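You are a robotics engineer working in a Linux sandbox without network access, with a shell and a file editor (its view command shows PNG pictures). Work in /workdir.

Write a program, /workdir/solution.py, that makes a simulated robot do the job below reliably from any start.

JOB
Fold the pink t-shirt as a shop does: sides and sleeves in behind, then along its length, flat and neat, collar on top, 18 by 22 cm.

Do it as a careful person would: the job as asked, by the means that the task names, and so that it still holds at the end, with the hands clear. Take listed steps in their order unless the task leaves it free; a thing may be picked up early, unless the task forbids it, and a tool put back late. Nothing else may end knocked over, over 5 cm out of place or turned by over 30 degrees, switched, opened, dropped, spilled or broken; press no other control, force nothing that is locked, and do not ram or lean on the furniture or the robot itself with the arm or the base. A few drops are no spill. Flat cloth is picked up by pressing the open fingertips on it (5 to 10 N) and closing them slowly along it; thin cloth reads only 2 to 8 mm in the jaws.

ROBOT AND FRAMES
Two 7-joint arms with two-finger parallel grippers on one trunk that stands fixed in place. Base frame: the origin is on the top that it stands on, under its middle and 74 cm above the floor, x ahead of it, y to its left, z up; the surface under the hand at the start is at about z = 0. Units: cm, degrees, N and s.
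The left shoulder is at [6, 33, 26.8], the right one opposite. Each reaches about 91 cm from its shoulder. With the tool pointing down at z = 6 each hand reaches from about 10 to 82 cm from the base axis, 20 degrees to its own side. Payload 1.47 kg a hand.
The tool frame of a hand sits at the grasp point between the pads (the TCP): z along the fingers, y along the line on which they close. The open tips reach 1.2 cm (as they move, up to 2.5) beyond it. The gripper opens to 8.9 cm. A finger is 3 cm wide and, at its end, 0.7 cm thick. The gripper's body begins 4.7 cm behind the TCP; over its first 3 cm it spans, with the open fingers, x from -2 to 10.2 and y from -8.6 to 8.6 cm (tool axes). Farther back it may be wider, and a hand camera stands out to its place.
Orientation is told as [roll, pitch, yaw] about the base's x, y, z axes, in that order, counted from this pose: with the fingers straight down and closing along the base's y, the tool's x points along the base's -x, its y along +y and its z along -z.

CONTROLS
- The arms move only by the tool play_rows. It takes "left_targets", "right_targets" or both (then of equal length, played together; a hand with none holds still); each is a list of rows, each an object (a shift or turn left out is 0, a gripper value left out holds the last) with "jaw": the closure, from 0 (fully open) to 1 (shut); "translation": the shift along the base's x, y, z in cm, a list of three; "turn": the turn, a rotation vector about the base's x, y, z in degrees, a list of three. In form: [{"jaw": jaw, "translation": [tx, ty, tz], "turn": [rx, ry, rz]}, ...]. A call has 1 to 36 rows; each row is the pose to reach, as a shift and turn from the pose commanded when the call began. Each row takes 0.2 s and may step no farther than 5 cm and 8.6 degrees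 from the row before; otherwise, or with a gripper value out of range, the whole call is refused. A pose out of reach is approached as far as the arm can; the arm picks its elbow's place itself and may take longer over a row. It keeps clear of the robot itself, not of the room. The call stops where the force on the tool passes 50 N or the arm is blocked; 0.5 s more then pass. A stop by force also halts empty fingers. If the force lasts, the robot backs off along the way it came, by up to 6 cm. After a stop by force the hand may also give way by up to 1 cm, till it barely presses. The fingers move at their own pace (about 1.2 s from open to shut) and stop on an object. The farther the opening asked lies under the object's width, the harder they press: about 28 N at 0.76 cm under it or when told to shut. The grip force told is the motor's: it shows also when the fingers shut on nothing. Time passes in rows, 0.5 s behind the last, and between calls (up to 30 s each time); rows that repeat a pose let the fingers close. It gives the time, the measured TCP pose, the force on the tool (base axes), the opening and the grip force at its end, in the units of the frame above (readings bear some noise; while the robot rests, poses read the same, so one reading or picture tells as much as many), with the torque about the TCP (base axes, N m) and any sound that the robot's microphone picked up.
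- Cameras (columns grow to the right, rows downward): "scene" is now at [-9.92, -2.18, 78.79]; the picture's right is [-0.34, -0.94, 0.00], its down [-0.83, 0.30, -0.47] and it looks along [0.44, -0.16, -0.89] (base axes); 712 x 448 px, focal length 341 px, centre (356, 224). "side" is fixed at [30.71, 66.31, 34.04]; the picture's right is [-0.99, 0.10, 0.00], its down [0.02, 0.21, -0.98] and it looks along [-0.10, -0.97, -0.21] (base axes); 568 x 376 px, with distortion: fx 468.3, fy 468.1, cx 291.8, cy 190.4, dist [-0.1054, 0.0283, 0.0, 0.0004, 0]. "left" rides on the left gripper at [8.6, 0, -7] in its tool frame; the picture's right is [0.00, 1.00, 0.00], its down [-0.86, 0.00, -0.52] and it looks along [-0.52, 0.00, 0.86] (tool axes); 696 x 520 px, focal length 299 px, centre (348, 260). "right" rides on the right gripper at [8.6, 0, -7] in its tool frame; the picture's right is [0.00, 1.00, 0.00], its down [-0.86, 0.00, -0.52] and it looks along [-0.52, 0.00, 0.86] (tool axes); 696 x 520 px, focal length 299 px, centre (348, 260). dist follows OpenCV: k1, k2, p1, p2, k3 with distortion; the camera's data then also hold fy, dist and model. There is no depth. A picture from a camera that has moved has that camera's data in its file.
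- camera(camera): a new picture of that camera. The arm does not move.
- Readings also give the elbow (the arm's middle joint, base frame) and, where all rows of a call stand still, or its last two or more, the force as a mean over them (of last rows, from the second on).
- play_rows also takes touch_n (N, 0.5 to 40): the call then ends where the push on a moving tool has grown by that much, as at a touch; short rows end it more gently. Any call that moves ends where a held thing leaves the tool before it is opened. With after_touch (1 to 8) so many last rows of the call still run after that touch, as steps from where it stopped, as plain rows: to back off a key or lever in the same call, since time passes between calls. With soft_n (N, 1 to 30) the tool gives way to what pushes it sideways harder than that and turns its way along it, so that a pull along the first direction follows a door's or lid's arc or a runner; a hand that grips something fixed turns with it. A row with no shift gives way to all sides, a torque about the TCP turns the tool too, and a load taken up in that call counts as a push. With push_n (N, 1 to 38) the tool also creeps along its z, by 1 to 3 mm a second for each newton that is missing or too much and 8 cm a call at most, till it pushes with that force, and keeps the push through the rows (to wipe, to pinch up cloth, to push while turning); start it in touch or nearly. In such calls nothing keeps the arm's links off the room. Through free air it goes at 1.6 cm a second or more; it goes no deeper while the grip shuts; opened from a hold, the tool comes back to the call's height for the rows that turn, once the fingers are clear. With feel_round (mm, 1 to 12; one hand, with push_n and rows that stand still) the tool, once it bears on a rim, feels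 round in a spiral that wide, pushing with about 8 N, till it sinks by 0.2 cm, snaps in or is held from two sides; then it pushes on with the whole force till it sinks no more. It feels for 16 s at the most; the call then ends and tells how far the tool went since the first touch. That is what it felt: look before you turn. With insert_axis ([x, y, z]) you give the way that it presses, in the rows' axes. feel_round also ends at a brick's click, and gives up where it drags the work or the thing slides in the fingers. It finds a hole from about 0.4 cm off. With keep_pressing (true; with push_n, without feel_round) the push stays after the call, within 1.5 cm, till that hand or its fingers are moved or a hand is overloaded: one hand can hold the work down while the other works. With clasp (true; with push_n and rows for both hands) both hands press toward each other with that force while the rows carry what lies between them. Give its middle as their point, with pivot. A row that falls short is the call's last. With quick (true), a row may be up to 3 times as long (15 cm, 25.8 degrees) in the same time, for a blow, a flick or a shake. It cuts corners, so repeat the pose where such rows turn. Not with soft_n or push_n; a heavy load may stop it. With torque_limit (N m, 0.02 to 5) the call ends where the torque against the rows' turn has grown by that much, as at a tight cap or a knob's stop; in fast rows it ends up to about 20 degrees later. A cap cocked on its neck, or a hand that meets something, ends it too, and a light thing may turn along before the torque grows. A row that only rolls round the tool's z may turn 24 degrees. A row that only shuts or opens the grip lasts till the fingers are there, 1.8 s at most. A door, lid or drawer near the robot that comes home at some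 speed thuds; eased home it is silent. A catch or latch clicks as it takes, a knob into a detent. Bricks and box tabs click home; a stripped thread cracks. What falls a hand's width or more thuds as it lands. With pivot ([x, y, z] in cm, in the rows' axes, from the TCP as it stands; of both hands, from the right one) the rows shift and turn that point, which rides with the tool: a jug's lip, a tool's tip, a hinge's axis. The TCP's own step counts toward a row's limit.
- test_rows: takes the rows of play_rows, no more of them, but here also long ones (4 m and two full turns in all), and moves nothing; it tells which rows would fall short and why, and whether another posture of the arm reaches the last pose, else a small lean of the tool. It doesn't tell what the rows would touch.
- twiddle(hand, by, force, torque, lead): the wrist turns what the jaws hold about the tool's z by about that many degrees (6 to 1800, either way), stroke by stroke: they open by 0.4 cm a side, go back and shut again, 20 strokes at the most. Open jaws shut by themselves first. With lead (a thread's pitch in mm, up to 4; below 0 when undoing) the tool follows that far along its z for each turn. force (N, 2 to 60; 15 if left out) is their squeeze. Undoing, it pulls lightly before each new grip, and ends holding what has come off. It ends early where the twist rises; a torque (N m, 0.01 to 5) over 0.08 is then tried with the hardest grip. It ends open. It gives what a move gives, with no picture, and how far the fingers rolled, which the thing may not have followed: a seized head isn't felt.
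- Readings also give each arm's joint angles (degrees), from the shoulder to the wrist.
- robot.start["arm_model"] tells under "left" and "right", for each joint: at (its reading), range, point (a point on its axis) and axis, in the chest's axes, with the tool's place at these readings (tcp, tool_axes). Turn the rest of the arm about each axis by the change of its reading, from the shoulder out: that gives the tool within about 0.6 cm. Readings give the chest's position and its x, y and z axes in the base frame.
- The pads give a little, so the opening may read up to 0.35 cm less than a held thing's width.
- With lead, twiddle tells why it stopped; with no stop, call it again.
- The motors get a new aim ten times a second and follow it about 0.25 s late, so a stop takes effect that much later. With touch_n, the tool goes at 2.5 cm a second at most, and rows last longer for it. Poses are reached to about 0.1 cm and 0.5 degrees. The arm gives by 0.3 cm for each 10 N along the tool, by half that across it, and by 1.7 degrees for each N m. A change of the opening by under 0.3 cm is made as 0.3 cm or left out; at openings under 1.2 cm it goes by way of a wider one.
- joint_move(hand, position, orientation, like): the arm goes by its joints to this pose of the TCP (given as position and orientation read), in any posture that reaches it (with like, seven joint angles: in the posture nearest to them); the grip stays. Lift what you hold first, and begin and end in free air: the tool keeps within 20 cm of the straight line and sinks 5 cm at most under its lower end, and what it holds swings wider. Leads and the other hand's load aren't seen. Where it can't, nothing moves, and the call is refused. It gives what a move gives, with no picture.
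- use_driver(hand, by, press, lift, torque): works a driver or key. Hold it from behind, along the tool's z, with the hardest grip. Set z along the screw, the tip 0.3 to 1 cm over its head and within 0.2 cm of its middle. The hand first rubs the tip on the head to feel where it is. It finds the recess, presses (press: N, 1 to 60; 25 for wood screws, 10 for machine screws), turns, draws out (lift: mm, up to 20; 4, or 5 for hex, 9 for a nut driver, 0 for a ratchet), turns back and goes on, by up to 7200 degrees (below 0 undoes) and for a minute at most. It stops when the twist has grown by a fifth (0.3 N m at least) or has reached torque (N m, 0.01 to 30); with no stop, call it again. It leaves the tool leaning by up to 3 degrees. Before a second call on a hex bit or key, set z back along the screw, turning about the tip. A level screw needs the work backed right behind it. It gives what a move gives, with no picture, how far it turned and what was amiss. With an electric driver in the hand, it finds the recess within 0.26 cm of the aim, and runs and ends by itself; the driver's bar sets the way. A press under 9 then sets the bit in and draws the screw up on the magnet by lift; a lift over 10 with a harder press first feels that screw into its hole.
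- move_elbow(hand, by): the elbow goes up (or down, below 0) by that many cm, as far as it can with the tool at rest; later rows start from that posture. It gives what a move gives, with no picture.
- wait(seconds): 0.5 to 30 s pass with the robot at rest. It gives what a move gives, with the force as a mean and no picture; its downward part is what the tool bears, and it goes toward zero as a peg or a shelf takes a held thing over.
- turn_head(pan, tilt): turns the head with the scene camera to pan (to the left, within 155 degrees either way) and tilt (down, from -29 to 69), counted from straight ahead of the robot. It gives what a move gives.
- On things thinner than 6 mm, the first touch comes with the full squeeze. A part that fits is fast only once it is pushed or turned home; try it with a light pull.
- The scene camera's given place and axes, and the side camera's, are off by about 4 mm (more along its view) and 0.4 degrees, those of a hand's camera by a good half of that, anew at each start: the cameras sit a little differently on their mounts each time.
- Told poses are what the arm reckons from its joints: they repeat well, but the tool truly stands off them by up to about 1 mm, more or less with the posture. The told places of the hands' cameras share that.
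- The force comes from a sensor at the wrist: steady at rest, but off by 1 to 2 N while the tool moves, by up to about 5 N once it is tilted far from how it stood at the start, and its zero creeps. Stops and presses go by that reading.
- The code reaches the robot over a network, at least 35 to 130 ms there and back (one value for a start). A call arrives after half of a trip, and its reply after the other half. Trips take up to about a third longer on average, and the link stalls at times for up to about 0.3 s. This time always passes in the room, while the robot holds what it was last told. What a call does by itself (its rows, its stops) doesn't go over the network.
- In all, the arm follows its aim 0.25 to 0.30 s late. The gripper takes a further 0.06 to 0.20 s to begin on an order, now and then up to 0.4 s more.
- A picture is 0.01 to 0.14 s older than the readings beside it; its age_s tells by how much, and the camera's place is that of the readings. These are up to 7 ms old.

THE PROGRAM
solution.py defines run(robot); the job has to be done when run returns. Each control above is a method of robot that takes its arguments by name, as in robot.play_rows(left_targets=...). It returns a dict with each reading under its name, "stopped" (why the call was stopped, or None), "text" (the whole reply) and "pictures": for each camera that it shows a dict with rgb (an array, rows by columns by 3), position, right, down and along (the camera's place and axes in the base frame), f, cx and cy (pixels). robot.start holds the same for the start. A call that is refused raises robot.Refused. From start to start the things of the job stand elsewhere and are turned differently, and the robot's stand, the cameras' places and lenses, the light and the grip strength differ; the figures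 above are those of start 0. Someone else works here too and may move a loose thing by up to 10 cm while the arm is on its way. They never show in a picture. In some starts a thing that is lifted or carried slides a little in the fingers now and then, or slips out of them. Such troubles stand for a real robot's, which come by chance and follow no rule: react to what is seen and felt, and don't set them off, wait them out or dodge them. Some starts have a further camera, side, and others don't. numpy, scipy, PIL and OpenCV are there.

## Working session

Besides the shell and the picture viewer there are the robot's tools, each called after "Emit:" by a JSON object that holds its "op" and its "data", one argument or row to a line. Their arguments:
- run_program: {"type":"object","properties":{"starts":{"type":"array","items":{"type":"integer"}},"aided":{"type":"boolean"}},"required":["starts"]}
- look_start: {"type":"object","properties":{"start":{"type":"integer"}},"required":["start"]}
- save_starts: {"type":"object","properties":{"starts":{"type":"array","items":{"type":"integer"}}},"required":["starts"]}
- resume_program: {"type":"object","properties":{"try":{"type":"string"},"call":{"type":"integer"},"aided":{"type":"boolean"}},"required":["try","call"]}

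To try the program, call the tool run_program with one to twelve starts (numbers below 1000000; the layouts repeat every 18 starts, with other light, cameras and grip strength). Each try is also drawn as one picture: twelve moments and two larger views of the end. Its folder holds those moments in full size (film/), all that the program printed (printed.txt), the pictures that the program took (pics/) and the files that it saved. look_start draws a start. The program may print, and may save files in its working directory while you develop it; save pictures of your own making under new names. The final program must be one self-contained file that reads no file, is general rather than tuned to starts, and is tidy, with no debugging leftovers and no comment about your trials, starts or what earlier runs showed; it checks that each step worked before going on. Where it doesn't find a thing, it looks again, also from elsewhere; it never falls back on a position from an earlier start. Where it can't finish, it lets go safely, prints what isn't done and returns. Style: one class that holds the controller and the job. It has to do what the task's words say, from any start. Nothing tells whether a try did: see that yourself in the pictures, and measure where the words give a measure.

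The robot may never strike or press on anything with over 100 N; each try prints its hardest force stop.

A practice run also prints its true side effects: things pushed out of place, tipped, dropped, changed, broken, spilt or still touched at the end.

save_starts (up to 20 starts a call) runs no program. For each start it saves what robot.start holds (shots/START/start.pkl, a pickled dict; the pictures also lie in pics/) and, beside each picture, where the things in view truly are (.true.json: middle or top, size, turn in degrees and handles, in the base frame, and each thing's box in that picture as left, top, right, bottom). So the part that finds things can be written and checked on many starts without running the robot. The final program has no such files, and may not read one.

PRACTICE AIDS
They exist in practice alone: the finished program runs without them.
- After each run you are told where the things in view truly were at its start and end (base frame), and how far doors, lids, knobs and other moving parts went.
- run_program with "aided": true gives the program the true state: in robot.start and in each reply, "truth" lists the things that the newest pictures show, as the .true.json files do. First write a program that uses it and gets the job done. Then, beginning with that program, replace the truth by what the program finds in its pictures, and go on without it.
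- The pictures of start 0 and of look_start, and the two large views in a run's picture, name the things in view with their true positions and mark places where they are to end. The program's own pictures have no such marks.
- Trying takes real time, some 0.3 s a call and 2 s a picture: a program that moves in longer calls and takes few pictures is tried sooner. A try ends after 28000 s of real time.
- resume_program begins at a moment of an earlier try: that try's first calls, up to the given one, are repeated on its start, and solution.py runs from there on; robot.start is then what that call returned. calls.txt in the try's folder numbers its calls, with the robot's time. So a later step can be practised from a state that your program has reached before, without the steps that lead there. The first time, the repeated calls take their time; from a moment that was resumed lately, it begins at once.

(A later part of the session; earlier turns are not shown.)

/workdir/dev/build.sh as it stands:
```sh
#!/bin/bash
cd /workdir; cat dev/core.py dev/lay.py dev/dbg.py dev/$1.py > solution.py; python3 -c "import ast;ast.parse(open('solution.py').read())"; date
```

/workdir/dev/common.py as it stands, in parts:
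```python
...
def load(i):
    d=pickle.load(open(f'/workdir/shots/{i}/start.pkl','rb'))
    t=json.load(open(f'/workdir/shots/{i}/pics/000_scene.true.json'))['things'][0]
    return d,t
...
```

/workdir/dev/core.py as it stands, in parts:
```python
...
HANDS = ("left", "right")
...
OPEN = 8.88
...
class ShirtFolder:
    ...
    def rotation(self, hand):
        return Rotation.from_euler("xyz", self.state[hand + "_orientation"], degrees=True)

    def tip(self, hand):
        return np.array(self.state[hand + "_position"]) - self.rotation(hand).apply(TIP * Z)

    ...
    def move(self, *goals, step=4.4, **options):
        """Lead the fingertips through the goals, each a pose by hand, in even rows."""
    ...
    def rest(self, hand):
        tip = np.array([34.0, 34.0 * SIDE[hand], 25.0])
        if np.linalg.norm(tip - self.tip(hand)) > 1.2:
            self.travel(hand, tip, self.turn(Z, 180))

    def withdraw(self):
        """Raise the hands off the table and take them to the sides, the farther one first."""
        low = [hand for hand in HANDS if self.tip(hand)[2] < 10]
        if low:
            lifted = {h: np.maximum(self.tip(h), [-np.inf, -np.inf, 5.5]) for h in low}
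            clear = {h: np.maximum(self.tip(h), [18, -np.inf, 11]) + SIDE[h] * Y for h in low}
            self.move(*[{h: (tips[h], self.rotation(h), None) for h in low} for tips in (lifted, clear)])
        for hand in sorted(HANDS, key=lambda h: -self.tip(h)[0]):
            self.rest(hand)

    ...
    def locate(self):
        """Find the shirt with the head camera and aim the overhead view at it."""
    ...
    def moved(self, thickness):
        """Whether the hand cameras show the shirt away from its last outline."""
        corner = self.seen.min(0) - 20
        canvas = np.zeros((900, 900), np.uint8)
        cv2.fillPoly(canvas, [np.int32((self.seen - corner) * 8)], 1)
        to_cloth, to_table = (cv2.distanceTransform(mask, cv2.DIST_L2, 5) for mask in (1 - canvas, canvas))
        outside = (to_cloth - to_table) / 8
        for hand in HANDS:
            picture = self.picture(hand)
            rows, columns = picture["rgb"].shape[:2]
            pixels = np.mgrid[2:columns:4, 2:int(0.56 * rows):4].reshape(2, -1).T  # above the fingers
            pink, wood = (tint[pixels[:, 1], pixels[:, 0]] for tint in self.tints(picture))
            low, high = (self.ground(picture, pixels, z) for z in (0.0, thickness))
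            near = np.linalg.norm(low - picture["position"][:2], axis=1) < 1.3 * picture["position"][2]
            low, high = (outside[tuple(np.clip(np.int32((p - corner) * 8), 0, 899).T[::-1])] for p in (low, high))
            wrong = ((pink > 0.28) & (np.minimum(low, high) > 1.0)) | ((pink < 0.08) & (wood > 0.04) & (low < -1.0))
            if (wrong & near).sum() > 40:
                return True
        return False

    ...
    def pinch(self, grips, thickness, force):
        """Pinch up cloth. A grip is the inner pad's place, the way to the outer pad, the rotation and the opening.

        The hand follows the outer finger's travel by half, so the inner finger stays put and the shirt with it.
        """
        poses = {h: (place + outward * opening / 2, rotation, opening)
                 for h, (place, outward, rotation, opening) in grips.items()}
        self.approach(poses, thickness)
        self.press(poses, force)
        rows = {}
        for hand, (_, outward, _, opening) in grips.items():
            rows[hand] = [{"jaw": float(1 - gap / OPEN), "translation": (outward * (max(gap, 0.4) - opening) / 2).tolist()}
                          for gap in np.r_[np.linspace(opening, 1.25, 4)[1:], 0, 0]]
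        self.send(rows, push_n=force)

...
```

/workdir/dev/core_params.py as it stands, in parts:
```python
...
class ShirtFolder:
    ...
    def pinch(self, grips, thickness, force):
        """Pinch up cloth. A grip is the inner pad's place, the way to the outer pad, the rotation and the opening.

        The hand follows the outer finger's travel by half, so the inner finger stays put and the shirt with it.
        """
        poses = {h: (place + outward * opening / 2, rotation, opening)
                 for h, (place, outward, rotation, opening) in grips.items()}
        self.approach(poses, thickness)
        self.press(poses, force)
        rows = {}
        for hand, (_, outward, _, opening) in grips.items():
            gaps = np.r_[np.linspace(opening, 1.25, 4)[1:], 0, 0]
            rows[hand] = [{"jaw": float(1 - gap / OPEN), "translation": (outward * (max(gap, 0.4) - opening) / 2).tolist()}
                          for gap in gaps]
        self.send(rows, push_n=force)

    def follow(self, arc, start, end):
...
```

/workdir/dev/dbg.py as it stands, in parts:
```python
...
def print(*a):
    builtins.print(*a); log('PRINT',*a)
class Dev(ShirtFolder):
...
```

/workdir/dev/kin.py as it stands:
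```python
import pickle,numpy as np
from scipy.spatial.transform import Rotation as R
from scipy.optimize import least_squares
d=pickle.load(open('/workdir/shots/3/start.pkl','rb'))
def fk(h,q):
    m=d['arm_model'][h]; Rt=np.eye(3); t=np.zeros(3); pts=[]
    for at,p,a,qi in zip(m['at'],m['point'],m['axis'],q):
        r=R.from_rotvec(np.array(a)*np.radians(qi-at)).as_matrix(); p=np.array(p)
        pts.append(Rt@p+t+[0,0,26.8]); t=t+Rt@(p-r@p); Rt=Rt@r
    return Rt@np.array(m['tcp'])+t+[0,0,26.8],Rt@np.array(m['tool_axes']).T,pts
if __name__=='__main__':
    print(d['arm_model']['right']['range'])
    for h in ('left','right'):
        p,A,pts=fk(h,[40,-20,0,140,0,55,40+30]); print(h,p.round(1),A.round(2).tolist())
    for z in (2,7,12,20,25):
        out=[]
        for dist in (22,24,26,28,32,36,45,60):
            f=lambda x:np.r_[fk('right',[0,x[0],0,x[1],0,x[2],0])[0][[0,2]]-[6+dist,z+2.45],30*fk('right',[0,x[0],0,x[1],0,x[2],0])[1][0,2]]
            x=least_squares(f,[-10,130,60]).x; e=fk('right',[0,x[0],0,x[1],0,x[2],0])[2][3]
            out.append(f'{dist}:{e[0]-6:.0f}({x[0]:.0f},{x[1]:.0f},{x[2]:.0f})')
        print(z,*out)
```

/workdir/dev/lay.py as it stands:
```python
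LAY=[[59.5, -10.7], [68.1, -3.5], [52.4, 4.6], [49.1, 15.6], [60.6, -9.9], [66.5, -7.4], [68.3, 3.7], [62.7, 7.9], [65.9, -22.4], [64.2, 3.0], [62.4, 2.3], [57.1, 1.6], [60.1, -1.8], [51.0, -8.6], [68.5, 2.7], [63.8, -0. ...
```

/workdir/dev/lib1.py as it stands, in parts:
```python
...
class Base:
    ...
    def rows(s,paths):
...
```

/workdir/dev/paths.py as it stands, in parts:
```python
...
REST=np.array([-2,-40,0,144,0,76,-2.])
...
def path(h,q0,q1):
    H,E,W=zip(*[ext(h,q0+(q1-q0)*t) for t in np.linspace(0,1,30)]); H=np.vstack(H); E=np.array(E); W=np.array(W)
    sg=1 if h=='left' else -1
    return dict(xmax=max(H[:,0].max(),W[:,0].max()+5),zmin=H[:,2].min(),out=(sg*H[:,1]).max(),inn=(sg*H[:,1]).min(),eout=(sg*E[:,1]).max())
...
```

```bash
cd /workdir; python3 - <<'E'
import sys,pickle,numpy as np
sys.path.insert(0,'dev')
from kin import fk
np.set_printoptions(precision=1,suppress=True)
for q in ([64,65,-107,111,60,96,128],[58,46,-83,100,38,92,79]):
    p,A,pts=fk('left',q); print(p,A.round(2).tolist()); print(np.array(pts)); print('cam',p+A@[8.6,0,-7])
s=pickle.load(open('shots/2019/start.pkl','rb')); print({k:v for k,v in s.items() if k not in('pictures','arm_model','text')})
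E
ls shots/2019 shots/2019/pics; cat shots/2019/pics/*scene*.true.json | head -60
```

```text
[52.2 40.4 22.9] [[-1.0, -0.01, -0.01], [-0.01, 1.0, -0.0], [0.01, -0.0, -1.0]]
[[ 6.  33.  26.8]
 [ 6.  33.  26.8]
 [17.6  9.1 39.2]
 [21.9 11.9 40.6]
 [47.9 34.5 47.7]
 [47.9 34.5 47.7]
 [52.4 40.5 37.9]]
cam [43.7 40.4 30. ]
[52.6 36.4 19.3] [[-0.37, 0.88, -0.28], [0.92, 0.38, -0.01], [0.1, -0.26, -0.96]]
[[ 6.  33.  26.8]
 [ 6.  33.  26.8]
 [17.2 15.1 47.2]
 [21.8 17.5 46.7]
 [53.6 32.4 44.8]
 [53.6 32.4 44.8]
 [56.9 36.6 33.7]]
cam [51.4 44.4 26.9]
{'stopped': None, 'clock': 0.0, 'left_position': [52.6, 40.07, 23.31], 'left_orientation': [0.0, 0.0, -0.1], 'left_ft_force': [0.0, 0.0, 0.0], 'left_ft_torque': [0.0, 0.0, 0.0], 'left_finger_gap': 8.88, 'left_grasp_force': 0.0, 'left_joint angles': [64.5, 64.6, -107.2, 110.6, 60.2, 95.7, 128.3], 'left_elbow': [21.59, 11.89, 40.79], 'right_position': [38.62, -6.02, 33.91], 'right_orientation': [-0.1, 0.0, 0.1], 'right_ft_force': [0.0, 0.0, 0.0], 'right_ft_torque': [0.0, 0.0, 0.0], 'right_finger_gap': 8.88, 'right_grasp_force': 0.1, 'right_joint angles': [35.4, -10.7, 3.8, 110.1, 0.7, 80.7, -141.1], 'right_elbow': [5.59, -32.91, 56.63], 'chest position': [0.0, 0.02, 26.77], 'chest axes': [[1.0, 0.0, 0.0], [0.0, 1.0, 0.0], [0.0, 0.0, 1.0]], 'head pan, tilt': [31.0, 61.9]}
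shots/2019:
pics
start.pkl

shots/2019/pics:
000_left.json
000_left.png
000_left.true.json
000_right.json
000_right.png
000_right.true.json
000_scene.json
000_scene.png
000_scene.true.json
000_side.json
000_side.png
000_side.true.json
{"time_s": 0.0, "things": [{"name": "pink t-shirt", "centre": [30.7, 7.2, 0.2], "corners": [[30.5, 34.9, 0.3], [2.7, 12.6, 0.2], [16.6, -17.6, 0.2], [51.6, -11.0, 0.2]], "top_z": 0.8, "own_corners": [[16.6, -17.6, 0.2], [2.7, 12.6, 0.2], [30.5, 34.9, 0.3], [51.6, -11.0, 0.2]], "lies_open": 1.0, "neck": [49.1, 15.6, 0.2], "box": [352, 189, 495, 324]}]}
```

View /workdir/runs/026_start2019/film/00_0s.png

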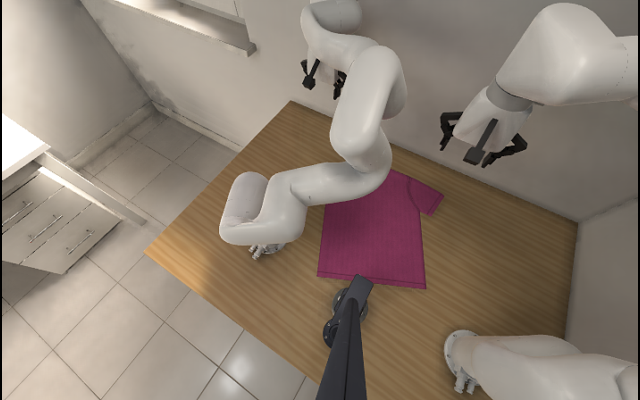

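```bash
cd /workdir; cp dev/core.py dev/core_026.py; python3 - <<'E'
s=open('dev/core.py').read()
s=s.replace('''    def withdraw(self):
''','''    def get_ready(self, hand):
        """Go to rest from any posture. A far hand first comes straight back, lest its wrist swing into a wall."""
        x, y, z = self.tip(hand)
        if x > 42:
            with suppress(*self.mishaps):
                self.state = self.robot.move_elbow(hand=hand, by=20)
                self.move({hand: (np.array([38.0, y, max(z, 30.0)]), self.rotation(hand), None)})
        self.rest(hand)

    def withdraw(self):
''')
s=s.replace('''                for hand in HANDS:
                    self.rest(hand)
                self.locate()
''','''                for hand in HANDS:
                    self.get_ready(hand)
                self.locate()
''')
s=s.replace('''            rows[hand] = [{"jaw": float(1 - gap / OPEN), "translation": (outward * (max(gap, 0.4) - opening) / 2).tolist()}
                          for gap in np.r_[np.linspace(opening, 1.25, 4)[1:], 0, 0]]
''','''            gaps = np.r_[np.linspace(opening, 1.25, 4)[1:], 0, 0]
            shifts = np.outer(np.maximum(gaps, 0.4) - opening, outward) / 2
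            rows[hand] = [{"jaw": float(1 - gap / OPEN), "translation": shift.tolist()}
                          for gap, shift in zip(gaps, shifts)]
''')
open('dev/core.py','w').write(s)
E
cat > dev/e14.py <<'E'
def run(robot):
    s=Dev(robot)
    def show(tag,h):
        st=s.state; builtins.print(tag,h[0],st['clock'],np.round(s.tip(h)),'e',np.round(st[h+'_elbow']),'j',np.round(st[h+'_joint angles']).astype(int).tolist(),st['stopped'] or '')
    for h in HANDS:
        x,y,z=s.tip(h); show('start',h)
        if x>42:
            try:
                s.state=robot.move_elbow(hand=h,by=20); show(' elbow',h)
                s.move({h:(np.array([38.0,y,max(z,30.0)]),s.rotation(h),None)}); show(' back',h)
            except s.mishaps as e: builtins.print('EXC',e)
        try: s.rest(h)
        except s.mishaps as e: builtins.print('EXC',e)
        show(' rest',h)
E
bash dev/build.sh e14
```

```text
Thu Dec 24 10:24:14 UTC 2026
```

Emit:
{"op": "run_program", "data": {
  "starts": [2019,3016,3049,3037,3099,3015,3048,2001]
}}

```text
start 2019: the program ran to its end; ended at 11 s after 4 calls; force stops 0; side effects: none; picture: runs/030_start2019/film.png
truly, at the start (base frame, cm): pink t-shirt middle [30.7, 7.2, 0.2], its own corners (two of the hem, then the upper outer ends) [[16.6, -17.6, 0.2], [2.7, 12.6, 0.2], [30.5, 34.9, 0.3], [51.6, -11.0, 0.2]], the middle of its top edge [49.1, 15.6, 0.2], 100% lying open
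truly, at the end (base frame, cm): pink t-shirt middle [30.7, 7.2, 0.2], its own corners (two of the hem, then the upper outer ends) [[16.6, -17.6, 0.2], [2.7, 12.6, 0.2], [30.5, 34.9, 0.3], [51.6, -11.0, 0.2]], the middle of its top edge [49.1, 15.6, 0.2], 100% lying open
start l 0.0 [53. 40. 21.] e [22. 12. 41.] j [64, 65, -107, 111, 60, 96, 128] 
 elbow l 1.7 [53. 40. 21.] e [12. 28. 56.] j [78, 12, -91, 116, 13, 65, 161] 
 back l 3.1 [38. 40. 30.] e [ 3. 16. 51.] j [111, 43, -141, 128, 25, 88, 141] 
 rest l 7.0 [34. 34. 25.] e [-9. 32. 53.] j [-2, -40, 0, 144, 0, 76, -2] 
start r 7.0 [39. -6. 31.] e [  6. -33.  57.] j [35, -11, 4, 110, 1, 81, -141] 
 rest r 10.6 [ 34. -34.  25.] e [ -9. -32.  53.] j [-2, -40, 0, 143, 0, 76, -2]

start 3016: the program ran to its end; ended at 16 s after 6 calls; force stops 0; side effects: none; picture: runs/030_start3016/film.png
truly, at the start (base frame, cm): pink t-shirt middle [42.1, 2.0, 0.2], its own corners (two of the hem, then the upper outer ends) [[19.2, -14.9, 0.2], [18.8, 18.4, 0.2], [53.3, 27.4, 0.3], [53.8, -23.0, 0.2]], the middle of its top edge [62.4, 2.3, 0.2], 100% lying open
truly, at the end (base frame, cm): pink t-shirt middle [42.1, 2.0, 0.2], its own corners (two of the hem, then the upper outer ends) [[19.2, -14.9, 0.2], [18.8, 18.4, 0.2], [53.3, 27.4, 0.3], [53.8, -23.0, 0.2]], the middle of its top edge [62.4, 2.3, 0.2], 100% lying open
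start l 0.0 [59. 31. 21.] e [19. 46. 50.] j [118, -36, -99, 100, -37, 77, -153] 
 elbow l 1.8 [59. 31. 21.] e [17. 34. 55.] j [166, -12, -163, 102, -4, 67, -175] 
 back l 5.1 [38. 31. 30.] e [-1. 48. 51.] j [56, -42, -36, 128, -23, 88, -152] 
 rest l 9.5 [34. 34. 25.] e [-9. 33. 53.] j [-2, -40, 0, 143, 0, 76, -2] 
start r 9.5 [ 43. -17.  25.] e [  9. -42.  55.] j [83, -24, -51, 123, -19, 74, -140] 
 elbow r 11.0 [ 43. -17.  25.] e [  5. -36.  56.] j [42, -15, -16, 124, -4, 71, -153] 
 back r 12.0 [ 38. -17.  30.] e [  1. -38.  56.] j [39, -24, -10, 124, -4, 79, -149] 
 rest r 15.6 [ 34. -34.  25.] e [ -9. -32.  53.] j [-2, -40, 0, 144, 0, 76, -2]

start 3049: the program ran to its end; ended at 12 s after 4 calls; force stops 0; side effects: none; picture: runs/030_start3049/film.png
truly, at the start (base frame, cm): pink t-shirt middle [43.1, 2.9, 0.2], its own corners (two of the hem, then the upper outer ends) [[24.8, -19.0, 0.2], [16.5, 13.2, 0.2], [47.9, 30.1, 0.3], [60.5, -18.7, 0.3]], the middle of its top edge [62.7, 7.9, 0.2], 100% lying open
truly, at the end (base frame, cm): pink t-shirt middle [43.1, 2.9, 0.2], its own corners (two of the hem, then the upper outer ends) [[24.8, -19.0, 0.2], [16.5, 13.2, 0.2], [47.9, 30.1, 0.3], [60.5, -18.7, 0.3]], the middle of its top edge [62.7, 7.9, 0.2], 100% lying open
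start l 0.0 [55. 33. 22.] e [17. 51. 48.] j [106, -46, -83, 107, -46, 83, -147] 
 elbow l 1.5 [55. 33. 22.] e [13. 38. 55.] j [113, -11, -109, 110, -11, 67, -172] 
 back l 4.2 [38. 33. 30.] e [-1. 49. 51.] j [55, -44, -38, 128, -25, 89, -153] 
 rest l 8.8 [34. 34. 25.] e [-9. 33. 53.] j [-2, -40, 0, 143, 0, 76, -2] 
start r 8.8 [38. -9. 27.] e [  5. -36.  56.] j [49, -16, -11, 122, -3, 74, -141] 
 rest r 12.4 [ 34. -34.  25.] e [ -9. -33.  53.] j [-2, -40, 0, 144, 0, 76, -2]

start 3037: the program ran to its end; ended at 13 s after 4 calls; force stops 0; side effects: none; picture: runs/030_start3037/film.png
truly, at the start (base frame, cm): pink t-shirt middle [30.8, -6.7, 0.2], its own corners (two of the hem, then the upper outer ends) [[6.2, -21.0, 0.2], [9.4, 12.1, 0.2], [44.7, 17.4, 0.3], [39.8, -32.9, 0.3]], the middle of its top edge [51.0, -8.6, 0.2], 100% lying open
truly, at the end (base frame, cm): pink t-shirt middle [30.8, -6.7, 0.2], its own corners (two of the hem, then the upper outer ends) [[6.2, -21.0, 0.2], [9.4, 12.1, 0.2], [44.7, 17.4, 0.3], [39.8, -32.9, 0.3]], the middle of its top edge [51.0, -8.6, 0.2], 100% lying open
start l 0.0 [35. 17. 31.] e [ 2. 45. 54.] j [62, -33, -25, 127, -13, 84, -138] 
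 rest l 3.5 [34. 34. 25.] e [-9. 33. 53.] j [-1, -40, -1, 143, 0, 76, -2] 
start r 3.5 [ 55. -30.  22.] e [ 16. -47.  51.] j [107, -34, -88, 109, -35, 76, -151] 
 elbow r 5.1 [ 55. -30.  22.] e [ 13. -34.  56.] j [134, -5, -128, 111, -4, 66, -174] 
 back r 8.5 [ 38. -30.  30.] e [  4. -54.  48.] j [75, -52, -44, 127, -33, 94, -139] 
 rest r 12.8 [ 34. -34.  25.] e [ -9. -33.  53.] j [-2, -40, 0, 143, 0, 76, -2]

start 3099: the program ran to its end; ended at 12 s after 6 calls; force stops 0; side effects: none; picture: runs/030_start3099/film.png
truly, at the start (base frame, cm): pink t-shirt middle [30.7, 7.2, 0.2], its own corners (two of the hem, then the upper outer ends) [[16.6, -17.6, 0.2], [2.7, 12.6, 0.2], [30.5, 34.9, 0.3], [51.6, -11.0, 0.2]], the middle of its top edge [49.1, 15.6, 0.2], 100% lying open
truly, at the end (base frame, cm): pink t-shirt middle [30.7, 7.2, 0.2], its own corners (two of the hem, then the upper outer ends) [[16.6, -17.6, 0.2], [2.7, 12.6, 0.2], [30.5, 34.9, 0.3], [51.6, -11.0, 0.2]], the middle of its top edge [49.1, 15.6, 0.2], 100% lying open
start l 0.0 [46. 40. 23.] e [ 5. 30. 56.] j [-36, -15, 24, 127, 7, 67, 165] 
 elbow l 0.9 [46. 40. 23.] e [ 5. 30. 56.] j [-36, -15, 24, 127, 7, 67, 165] 
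 back l 2.1 [38. 40. 30.] e [-2. 25. 54.] j [-35, -32, 18, 129, 9, 82, 158] 
 rest l 6.1 [34. 34. 25.] e [-9. 33. 53.] j [-1, -40, -1, 143, 0, 76, -2] 
start r 6.1 [53. -1. 26.] e [ 20. -27.  52.] j [13, 21, 28, 82, -10, 78, -139] 
 elbow r 7.0 [53. -1. 26.] e [ 20. -27.  52.] j [13, 21, 28, 82, -10, 78, -139] 
 back r 8.5 [38. -1. 30.] e [  7. -30.  56.] j [12, -6, 31, 106, 3, 78, -137] 
 rest r 11.9 [ 34. -34.  25.] e [ -9. -32.  53.] j [-2, -40, 0, 143, 0, 76, -2]

start 3015: the program ran to its end; ended at 12 s after 6 calls; force stops 0; side effects: none; picture: runs/030_start3015/film.png
truly, at the start (base frame, cm): pink t-shirt middle [44.4, -1.5, 0.2], its own corners (two of the hem, then the upper outer ends) [[25.5, -22.8, 0.2], [18.1, 9.7, 0.2], [50.1, 25.7, 0.3], [61.1, -23.6, 0.3]], the middle of its top edge [64.2, 3.0, 0.2], 100% lying open
truly, at the end (base frame, cm): pink t-shirt middle [44.4, -1.5, 0.2], its own corners (two of the hem, then the upper outer ends) [[25.5, -22.8, 0.2], [18.1, 9.7, 0.2], [50.1, 25.7, 0.3], [61.1, -23.6, 0.3]], the middle of its top edge [64.2, 3.0, 0.2], 100% lying open
start l 0.0 [44. 13. 25.] e [ 7. 34. 57.] j [47, -9, -18, 119, -3, 70, -150] 
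 elbow l 0.9 [44. 13. 25.] e [ 7. 34. 57.] j [47, -9, -18, 119, -3, 70, -150] 
 back l 1.9 [38. 13. 30.] e [ 3. 38. 56.] j [48, -21, -13, 121, -5, 79, -144] 
 rest l 5.4 [34. 34. 25.] e [-9. 32. 53.] j [-2, -40, 0, 143, 0, 76, -2] 
start r 5.4 [ 51. -33.  24.] e [ 13. -51.  49.] j [96, -43, -74, 113, -42, 83, -147] 
 elbow r 6.8 [ 51. -33.  24.] e [  9. -39.  56.] j [74, -13, -68, 116, -13, 69, -170] 
 back r 8.2 [ 38. -33.  30.] e [ -1. -49.  51.] j [55, -43, -37, 128, -25, 88, -154] 
 rest r 11.9 [ 34. -34.  25.] e [ -9. -33.  53.] j [-2, -40, 0, 143, 0, 76, -2]

start 3048: the program ran to its end; ended at 13 s after 6 calls; force stops 0; side effects: none; picture: runs/030_start3048/film.png
truly, at the start (base frame, cm): pink t-shirt middle [48.2, 0.9, 0.2], its own corners (two of the hem, then the upper outer ends) [[27.6, -18.8, 0.2], [23.0, 14.2, 0.2], [56.1, 27.5, 0.3], [63.0, -22.5, 0.3]], the middle of its top edge [68.3, 3.7, 0.2], 100% lying open
truly, at the end (base frame, cm): pink t-shirt middle [48.2, 0.9, 0.2], its own corners (two of the hem, then the upper outer ends) [[27.6, -18.8, 0.2], [23.0, 14.2, 0.2], [56.1, 27.5, 0.3], [63.0, -22.5, 0.3]], the middle of its top edge [68.3, 3.7, 0.2], 100% lying open
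start l 0.0 [54. 33. 22.] e [14. 50. 50.] j [100, -40, -81, 110, -40, 80, -150] 
 elbow l 1.3 [53. 33. 22.] e [12. 39. 55.] j [94, -12, -89, 113, -14, 68, -170] 
 back l 2.9 [38. 33. 30.] e [-1. 50. 51.] j [57, -45, -39, 128, -26, 89, -152] 
 rest l 6.8 [34. 34. 25.] e [-9. 33. 53.] j [-1, -40, -1, 144, -1, 76, -1] 
start r 6.8 [ 49. -12.  24.] e [ 11. -31.  56.] j [22, 0, 4, 110, 0, 70, -154] 
 elbow r 7.8 [ 49. -12.  24.] e [ 11. -31.  56.] j [22, 0, 4, 110, 0, 70, -154] 
 back r 9.0 [ 38. -12.  30.] e [  1. -34.  56.] j [25, -19, 7, 120, 2, 78, -149] 
 rest r 12.8 [ 34. -34.  25.] e [ -9. -32.  53.] j [-2, -40, 0, 143, 0, 76, -2]

start 2001: the program ran to its end; ended at 12 s after 6 calls; force stops 0; side effects: none; picture: runs/030_start2001/film.png
truly, at the start (base frame, cm): pink t-shirt middle [30.7, 7.2, 0.2], its own corners (two of the hem, then the upper outer ends) [[16.6, -17.6, 0.2], [2.7, 12.6, 0.2], [30.5, 34.9, 0.3], [51.6, -11.0, 0.2]], the middle of its top edge [49.1, 15.6, 0.2], 100% lying open
truly, at the end (base frame, cm): pink t-shirt middle [30.7, 7.2, 0.2], its own corners (two of the hem, then the upper outer ends) [[16.6, -17.6, 0.2], [2.7, 12.6, 0.2], [30.5, 34.9, 0.3], [51.6, -11.0, 0.2]], the middle of its top edge [49.1, 15.6, 0.2], 100% lying open
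start l 0.0 [48. 42. 25.] e [ 7. 31. 56.] j [-38, -10, 24, 120, 4, 70, 164] 
 elbow l 0.9 [48. 42. 25.] e [ 7. 31. 56.] j [-38, -10, 24, 120, 4, 70, 164] 
 back l 2.1 [38. 42. 30.] e [-1. 25. 55.] j [-38, -30, 17, 128, 8, 81, 155] 
 rest l 6.0 [34. 34. 25.] e [-9. 33. 53.] j [-1, -40, -1, 143, 0, 76, -1] 
start r 6.0 [51. -2. 28.] e [ 17. -28.  54.] j [15, 15, 23, 87, -6, 80, -141] 
 elbow r 6.9 [51. -2. 28.] e [ 17. -28.  54.] j [15, 15, 23, 87, -6, 80, -141] 
 back r 8.3 [38. -2. 30.] e [  6. -30.  56.] j [17, -7, 26, 108, 3, 78, -138] 
 rest r 11.8 [ 34. -34.  25.] e [ -9. -32.  53.] j [-2, -40, 0, 143, 0, 76, -2]
```

```bash
cd /workdir; python3 - <<'E'
import sys,numpy as np
sys.path.insert(0,'dev')
from paths import *
C=[('2019','left',[64,65,-107,111,60,96,128],[78,12,-91,116,13,65,161]),
('3016','left',[118,-36,-99,100,-37,77,-153],[166,-12,-163,102,-4,67,-175]),
('3049','left',[106,-46,-83,107,-46,83,-147],[113,-11,-109,110,-11,67,-172]),
('3037','right',[107,-34,-88,109,-35,76,-151],[134,-5,-128,111,-4,66,-174]),
('3099','right',[13,21,28,82,-10,78,-139],[13,21,28,82,-10,78,-139]),
('3015','right',[96,-43,-74,113,-42,83,-147],[74,-13,-68,116,-13,69,-170]),
('3048','left',[100,-40,-81,110,-40,80,-150],[94,-12,-89,113,-14,68,-170]),
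('2001','left',[-38,-10,24,120,4,70,164],[-38,-10,24,120,4,70,164])]
for n,h,a,b in C:
    a=np.array(a,float); b=np.array(b,float)
    f=lambda d:{k:round(v) for k,v in d.items()}
    print(n,h,'still',f(path(h,a,a)),'\n   direct',f(path(h,a,REST)),'\n   elbow ',f(path(h,b,REST)))
    r=REST.copy(); r[6]=np.sign(b[6])*170
    print('   elbow, no spin',f(path(h,b,r)))
E
```

```text
2019 left still {'xmax': 54, 'zmin': 20, 'out': 49, 'inn': 32, 'eout': 12} 
   direct {'xmax': 54, 'zmin': 7, 'out': 56, 'inn': 25, 'eout': 36} 
   elbow  {'xmax': 56, 'zmin': 16, 'out': 52, 'inn': 25, 'eout': 39}
   elbow, no spin {'xmax': 55, 'zmin': 16, 'out': 49, 'inn': 25, 'eout': 39}
3016 left still {'xmax': 61, 'zmin': 21, 'out': 40, 'inn': 23, 'eout': 46} 
   direct {'xmax': 61, 'zmin': 21, 'out': 43, 'inn': 21, 'eout': 50} 
   elbow  {'xmax': 62, 'zmin': 15, 'out': 43, 'inn': 19, 'eout': 46}
   elbow, no spin {'xmax': 61, 'zmin': 15, 'out': 43, 'inn': 23, 'eout': 46}
3049 left still {'xmax': 57, 'zmin': 22, 'out': 42, 'inn': 24, 'eout': 51} 
   direct {'xmax': 57, 'zmin': 22, 'out': 44, 'inn': 21, 'eout': 53} 
   elbow  {'xmax': 58, 'zmin': 20, 'out': 43, 'inn': 20, 'eout': 44}
   elbow, no spin {'xmax': 57, 'zmin': 20, 'out': 43, 'inn': 23, 'eout': 44}
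3037 right still {'xmax': 57, 'zmin': 21, 'out': 39, 'inn': 21, 'eout': 47} 
   direct {'xmax': 57, 'zmin': 21, 'out': 43, 'inn': 19, 'eout': 49} 
   elbow  {'xmax': 58, 'zmin': 17, 'out': 43, 'inn': 17, 'eout': 43}
   elbow, no spin {'xmax': 57, 'zmin': 17, 'out': 43, 'inn': 21, 'eout': 43}
3099 right still {'xmax': 55, 'zmin': 27, 'out': 9, 'inn': -9, 'eout': 27} 
   direct {'xmax': 58, 'zmin': 25, 'out': 43, 'inn': -9, 'eout': 33} 
   elbow  {'xmax': 58, 'zmin': 25, 'out': 43, 'inn': -9, 'eout': 33}
   elbow, no spin {'xmax': 55, 'zmin': 25, 'out': 43, 'inn': -9, 'eout': 33}
3015 right still {'xmax': 54, 'zmin': 24, 'out': 41, 'inn': 24, 'eout': 51} 
   direct {'xmax': 54, 'zmin': 24, 'out': 43, 'inn': 21, 'eout': 52} 
   elbow  {'xmax': 54, 'zmin': 24, 'out': 43, 'inn': 20, 'eout': 41}
   elbow, no spin {'xmax': 54, 'zmin': 24, 'out': 43, 'inn': 23, 'eout': 41}
3048 left still {'xmax': 56, 'zmin': 23, 'out': 42, 'inn': 25, 'eout': 50} 
   direct {'xmax': 56, 'zmin': 23, 'out': 43, 'inn': 21, 'eout': 51} 
   elbow  {'xmax': 56, 'zmin': 22, 'out': 43, 'inn': 20, 'eout': 43}
   elbow, no spin {'xmax': 56, 'zmin': 22, 'out': 43, 'inn': 23, 'eout': 43}
2001 left still {'xmax': 50, 'zmin': 24, 'out': 51, 'inn': 34, 'eout': 31} 
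   direct {'xmax': 52, 'zmin': 24, 'out': 53, 'inn': 25, 'eout': 32} 
   elbow  {'xmax': 52, 'zmin': 24, 'out': 53, 'inn': 25, 'eout': 32}
   elbow, no spin {'xmax': 50, 'zmin': 24, 'out': 51, 'inn': 25, 'eout': 32}
```

```bash
cd /workdir; python3 - <<'E'
s=open('dev/core.py').read()
a=s.index('    def get_ready'); b=s.index('    def withdraw')
s=s[:a]+'''    def get_ready(self, hand):
        """Go to rest. An arm with a low elbow would swing wide, so it first rises and comes away from the wall."""
        if self.state[hand + "_elbow"][2] < 45:
            x, y, z = self.tip(hand)
            with suppress(*self.mishaps):
                self.state = self.robot.move_elbow(hand=hand, by=20)
                self.move({hand: (np.array([min(x, 38), y, max(z, 30)]), self.rotation(hand), None)})
        self.rest(hand)

'''+s[b:]
open('dev/core.py','w').write(s)
E
awk 'length>120{print FILENAME": "FNR": "length}' dev/core.py; cp dev/core.py solution.py; python3 -m pyflakes solution.py 2>&1 | head; wc -l solution.py
```

```text
python3.13: No module named pyflakes
674 solution.py
```

Emit:
{"op": "run_program", "data": {
  "starts": [2019,5001,5002,5003,5004,5005,5006,5007,5008,5009,5010,5011]
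}}

```text
start 2019: the program ran to its end; ended at 160 s after 97 calls; force stops 0; side effects: none; picture: runs/031_start2019/film.png
truly, at the start (base frame, cm): pink t-shirt middle [30.7, 7.2, 0.2], its own corners (two of the hem, then the upper outer ends) [[16.6, -17.6, 0.2], [2.7, 12.6, 0.2], [30.5, 34.9, 0.3], [51.6, -11.0, 0.2]], the middle of its top edge [49.1, 15.6, 0.2], 100% lying open
truly, at the end (base frame, cm): pink t-shirt middle [24.5, 0.9, 1.2], its own corners (two of the hem, then the upper outer ends) [[13.8, -2.3, 1.8], [14.5, 2.7, 1.6], [21.7, -5.0, 1.6], [26.3, 1.7, 1.5]], the middle of its top edge [14.2, 0.7, 0.9], 26% lying open
The packet measures 18.5 by 21.7 cm and fills 91% of that rectangle.
The shirt is folded.

start 5001: the program ran to its end; ended at 155 s after 95 calls; force stops 0; side effects: none; picture: runs/031_start5001/film.png
truly, at the start (base frame, cm): pink t-shirt middle [44.6, -7.1, 0.2], its own corners (two of the hem, then the upper outer ends) [[28.0, -30.3, 0.2], [17.3, 1.2, 0.2], [47.4, 20.5, 0.3], [63.5, -27.3, 0.3]], the middle of its top edge [63.8, -0.6, 0.2], 100% lying open
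truly, at the end (base frame, cm): pink t-shirt middle [30.1, 0.7, 1.2], its own corners (two of the hem, then the upper outer ends) [[19.1, -2.2, 2.0], [19.2, 3.0, 1.8], [27.3, -5.3, 2.2], [31.6, 2.0, 1.4]], the middle of its top edge [20.1, 0.8, 1.0], 26% lying open
The packet measures 18.7 by 21.3 cm and fills 93% of that rectangle.
The shirt is folded.

start 5002: the program ran to its end; ended at 157 s after 95 calls; force stops 0; side effects: none; picture: runs/031_start5002/film.png
truly, at the start (base frame, cm): pink t-shirt middle [39.2, -3.8, 0.2], its own corners (two of the hem, then the upper outer ends) [[18.3, -23.2, 0.2], [14.1, 9.8, 0.2], [47.4, 22.7, 0.3], [53.8, -27.4, 0.3]], the middle of its top edge [59.3, -1.3, 0.2], 100% lying open
truly, at the end (base frame, cm): pink t-shirt middle [28.9, 1.3, 1.2], its own corners (two of the hem, then the upper outer ends) [[17.9, -1.6, 1.3], [17.3, 3.8, 1.8], [26.7, -5.1, 1.6], [31.2, 3.3, 1.3]], the middle of its top edge [19.1, 1.1, 0.8], 27% lying open
The packet measures 18.4 by 21.4 cm and fills 95% of that rectangle.
The shirt is folded.

start 5003: the program ran to its end; ended at 152 s after 95 calls; force stops 0; side effects: none; picture: runs/031_start5003/film.png
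truly, at the start (base frame, cm): pink t-shirt middle [47.9, -4.6, 0.2], its own corners (two of the hem, then the upper outer ends) [[22.6, -17.7, 0.2], [27.4, 15.2, 0.2], [62.9, 18.7, 0.3], [55.6, -31.2, 0.3]], the middle of its top edge [68.0, -7.5, 0.2], 100% lying open
truly, at the end (base frame, cm): pink t-shirt middle [30.6, 0.5, 1.2], its own corners (two of the hem, then the upper outer ends) [[20.6, -2.9, 1.3], [21.0, 2.9, 1.5], [27.2, -5.0, 1.5], [30.7, 2.7, 0.7]], the middle of its top edge [19.8, 0.9, 0.9], 27% lying open
The packet measures 19.4 by 21.8 cm and fills 90% of that rectangle.
The shirt is folded.

start 5004: the program ran to its end; ended at 151 s after 95 calls; force stops 0; side effects: none; picture: runs/031_start5004/film.png
truly, at the start (base frame, cm): pink t-shirt middle [39.4, -8.0, 0.2], its own corners (two of the hem, then the upper outer ends) [[14.2, -21.4, 0.2], [18.7, 11.6, 0.2], [54.2, 15.5, 0.3], [47.4, -34.5, 0.3]], the middle of its top edge [59.5, -10.7, 0.2], 100% lying open
truly, at the end (base frame, cm): pink t-shirt middle [30.0, 0.8, 1.2], its own corners (two of the hem, then the upper outer ends) [[19.6, -1.3, 0.9], [19.8, 3.0, 1.7], [26.7, -5.1, 1.5], [27.8, 5.8, 0.9]], the middle of its top edge [19.3, 1.0, 1.0], 25% lying open
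The packet measures 18.5 by 21.8 cm and fills 92% of that rectangle.
The shirt is folded.

start 5005: the program ran to its end; ended at 152 s after 95 calls; force stops 0; side effects: none; picture: runs/031_start5005/film.png
truly, at the start (base frame, cm): pink t-shirt middle [47.9, -2.0, 0.2], its own corners (two of the hem, then the upper outer ends) [[23.6, -17.0, 0.2], [26.0, 16.2, 0.2], [61.2, 22.3, 0.3], [57.6, -28.0, 0.3]], the middle of its top edge [68.1, -3.5, 0.2], 100% lying open
truly, at the end (base frame, cm): pink t-shirt middle [30.5, 0.6, 1.2], its own corners (two of the hem, then the upper outer ends) [[20.0, -2.6, 1.5], [20.8, 2.4, 1.6], [27.2, -5.1, 2.0], [32.1, 1.7, 0.7]], the middle of its top edge [20.1, 0.2, 1.5], 26% lying open
The packet measures 18.4 by 21.2 cm and fills 94% of that rectangle.
The shirt is folded.

start 5006: the program ran to its end; ended at 159 s after 95 calls; force stops 0; side effects: none; picture: runs/031_start5006/film.png
truly, at the start (base frame, cm): pink t-shirt middle [33.1, -1.6, 0.2], its own corners (two of the hem, then the upper outer ends) [[16.1, -24.5, 0.2], [6.0, 7.2, 0.2], [36.4, 25.9, 0.3], [51.7, -22.2, 0.3]], the middle of its top edge [52.4, 4.6, 0.2], 100% lying open
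truly, at the end (base frame, cm): pink t-shirt middle [24.9, 0.6, 1.2], its own corners (two of the hem, then the upper outer ends) [[14.1, -3.4, 1.1], [14.8, 2.8, 1.7], [21.9, -5.5, 1.6], [26.3, 2.5, 1.0]], the middle of its top edge [15.4, 1.1, 0.6], 27% lying open
The packet measures 18.6 by 21.8 cm and fills 92% of that rectangle.
The shirt is folded.

start 5007: the program ran to its end; ended at 158 s after 95 calls; force stops 0; side effects: none; picture: runs/031_start5007/film.png
truly, at the start (base frame, cm): pink t-shirt middle [30.7, 7.2, 0.2], its own corners (two of the hem, then the upper outer ends) [[16.6, -17.6, 0.2], [2.7, 12.6, 0.2], [30.5, 34.9, 0.3], [51.6, -11.0, 0.2]], the middle of its top edge [49.1, 15.6, 0.2], 100% lying open
truly, at the end (base frame, cm): pink t-shirt middle [24.3, 1.2, 1.2], its own corners (two of the hem, then the upper outer ends) [[14.3, -3.3, 1.7], [13.4, 3.2, 1.7], [21.3, -3.5, 1.9], [22.0, 6.7, 0.9]], the middle of its top edge [13.7, 0.6, 1.4], 26% lying open
The packet measures 18.6 by 22.0 cm and fills 92% of that rectangle.
The shirt is folded.

start 5008: the program ran to its end; ended at 156 s after 95 calls; force stops 0; side effects: none; picture: runs/031_start5008/film.png
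truly, at the start (base frame, cm): pink t-shirt middle [40.7, -6.0, 0.2], its own corners (two of the hem, then the upper outer ends) [[14.8, -17.9, 0.2], [21.1, 14.7, 0.2], [56.8, 16.6, 0.3], [47.2, -33.0, 0.3]], the middle of its top edge [60.6, -9.9, 0.2], 100% lying open
truly, at the end (base frame, cm): pink t-shirt middle [30.3, 1.1, 1.2], its own corners (two of the hem, then the upper outer ends) [[19.9, -1.6, 1.5], [20.0, 3.3, 1.7], [26.9, -5.0, 1.6], [30.0, 4.8, 0.8]], the middle of its top edge [19.5, 1.6, 1.3], 26% lying open
The packet measures 18.4 by 21.8 cm and fills 93% of that rectangle.
The shirt is folded.

start 5009: the program ran to its end; ended at 154 s after 95 calls; force stops 0; side effects: none; picture: runs/031_start5009/film.png
truly, at the start (base frame, cm): pink t-shirt middle [47.1, -1.7, 0.2], its own corners (two of the hem, then the upper outer ends) [[20.2, -11.1, 0.2], [29.6, 20.9, 0.2], [65.3, 19.3, 0.3], [50.9, -29.1, 0.3]], the middle of its top edge [66.5, -7.4, 0.2], 100% lying open
truly, at the end (base frame, cm): pink t-shirt middle [30.4, 1.4, 1.2], its own corners (two of the hem, then the upper outer ends) [[20.1, -0.6, 1.7], [19.5, 4.7, 1.6], [27.4, -4.3, 1.4], [29.2, 4.5, 0.9]], the middle of its top edge [20.0, 1.9, 1.6], 26% lying open
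The packet measures 19.0 by 21.4 cm and fills 93% of that rectangle.
The shirt is folded.

start 5010: the program ran to its end; ended at 161 s after 95 calls; force stops 0; side effects: none; picture: runs/031_start5010/film.png
truly, at the start (base frame, cm): pink t-shirt middle [48.2, 0.9, 0.2], its own corners (two of the hem, then the upper outer ends) [[27.6, -18.8, 0.2], [23.0, 14.2, 0.2], [56.1, 27.5, 0.3], [63.0, -22.5, 0.3]], the middle of its top edge [68.3, 3.7, 0.2], 100% lying open
truly, at the end (base frame, cm): pink t-shirt middle [30.4, 0.5, 1.2], its own corners (two of the hem, then the upper outer ends) [[19.5, -2.1, 1.8], [20.0, 2.9, 1.7], [27.4, -5.3, 1.5], [28.2, 4.1, 0.9]], the middle of its top edge [21.4, 0.9, 1.0], 27% lying open
The packet measures 18.7 by 21.1 cm and fills 94% of that rectangle.
The shirt is folded.

start 5011: the program ran to its end; ended at 156 s after 95 calls; force stops 0; side effects: none; picture: runs/031_start5011/film.png
truly, at the start (base frame, cm): pink t-shirt middle [43.1, 2.9, 0.2], its own corners (two of the hem, then the upper outer ends) [[24.8, -19.0, 0.2], [16.5, 13.2, 0.2], [47.9, 30.1, 0.3], [60.5, -18.7, 0.3]], the middle of its top edge [62.7, 7.9, 0.2], 100% lying open
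truly, at the end (base frame, cm): pink t-shirt middle [30.1, 0.9, 1.2], its own corners (two of the hem, then the upper outer ends) [[20.1, -0.9, 1.6], [20.4, 3.1, 1.6], [27.0, -5.2, 1.9], [31.1, 2.7, 1.5]], the middle of its top edge [19.7, 0.9, 1.7], 26% lying open
The packet measures 18.4 by 21.7 cm and fills 91% of that rectangle.
The shirt is folded.
```

```bash
cd /workdir; cat > dev/ends.py <<'E'
import sys,glob,json,cv2,numpy as np
run=sys.argv[1]; tiles=[]
for d in sorted(glob.glob(f'/workdir/runs/{run}_start*')):
    f=sorted(glob.glob(d+'/pics/*_left.png'))[-1]; im=cv2.imread(f); j=json.load(open(f[:-4]+'.json'))
    g=lambda *k:next(np.array(j[x],float) for x in k if x in j)
    pos,r,dn,al=g('position'),g('right'),g('down'),g('along'); F=float(g('f','fx')); cx,cy=float(g('cx')),float(g('cy'))
    b,gr,rd=cv2.split(im.astype('f4')); m=((rd+b-2*gr)/(rd+gr+b+15)>0.2).astype('u1')
    n,l,st,c=cv2.connectedComponentsWithStats(m); k=1+np.argmax(st[1:,4]); px=c[k]
    ray=al+(px[0]-cx)/F*r+(px[1]-cy)/F*dn; C=pos+ray*(1.5-pos[2])/ray[2]
    sc=12; V,U=np.meshgrid(np.arange(13,-13,-1/sc),np.arange(14,-14,-1/sc))
    P=np.stack([C[0]+U,C[1]+V,0*U+1.5],-1)-pos; z=P@al
    t=cv2.remap(im,(cx+F*(P@r)/z).astype('f4'),(cy+F*(P@dn)/z).astype('f4'),cv2.INTER_CUBIC)
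    t=np.clip(t*(150/np.median(t[100:230,100:210,2])),0,255).astype('u1')
    cv2.putText(t,d.split('start')[-1],(4,16),0,0.55,(255,255,255),1); tiles.append(t)
while len(tiles)%4: tiles.append(tiles[0]*0)
cv2.imwrite('/workdir/m1.png',np.vstack([np.hstack(tiles[i:i+4]) for i in range(0,len(tiles),4)]))
E
python3 dev/ends.py 031; cat runs/031_start5003/pics/*left.json | tail -c 600
```

```text
.0, "age_s": 0.038}{"position": [58.01, 15.3, 14.42], "right": [0.8285, 0.5529, -0.0896], "down": [0.5123, -0.6834, 0.5201], "along": [0.2263, -0.4767, -0.8494], "f": 298.8, "cx": 348.0, "cy": 260.0, "age_s": 0.032}{"position": [29.7, 15.86, 16.68], "right": [0.9403, -0.3393, 0.0281], "down": [-0.2878, -0.7481, 0.5979], "along": [-0.1817, -0.5703, -0.801], "f": 298.8, "cx": 348.0, "cy": 260.0, "age_s": 0.018}{"position": [43.26, 0.89, 60.02], "right": [-0.0019, -1.0, 0.002], "down": [-0.97, 0.0023, 0.243], "along": [-0.243, -0.0015, -0.97], "f": 298.8, "cx": 348.0, "cy": 260.0, "age_s": 0.042}
```

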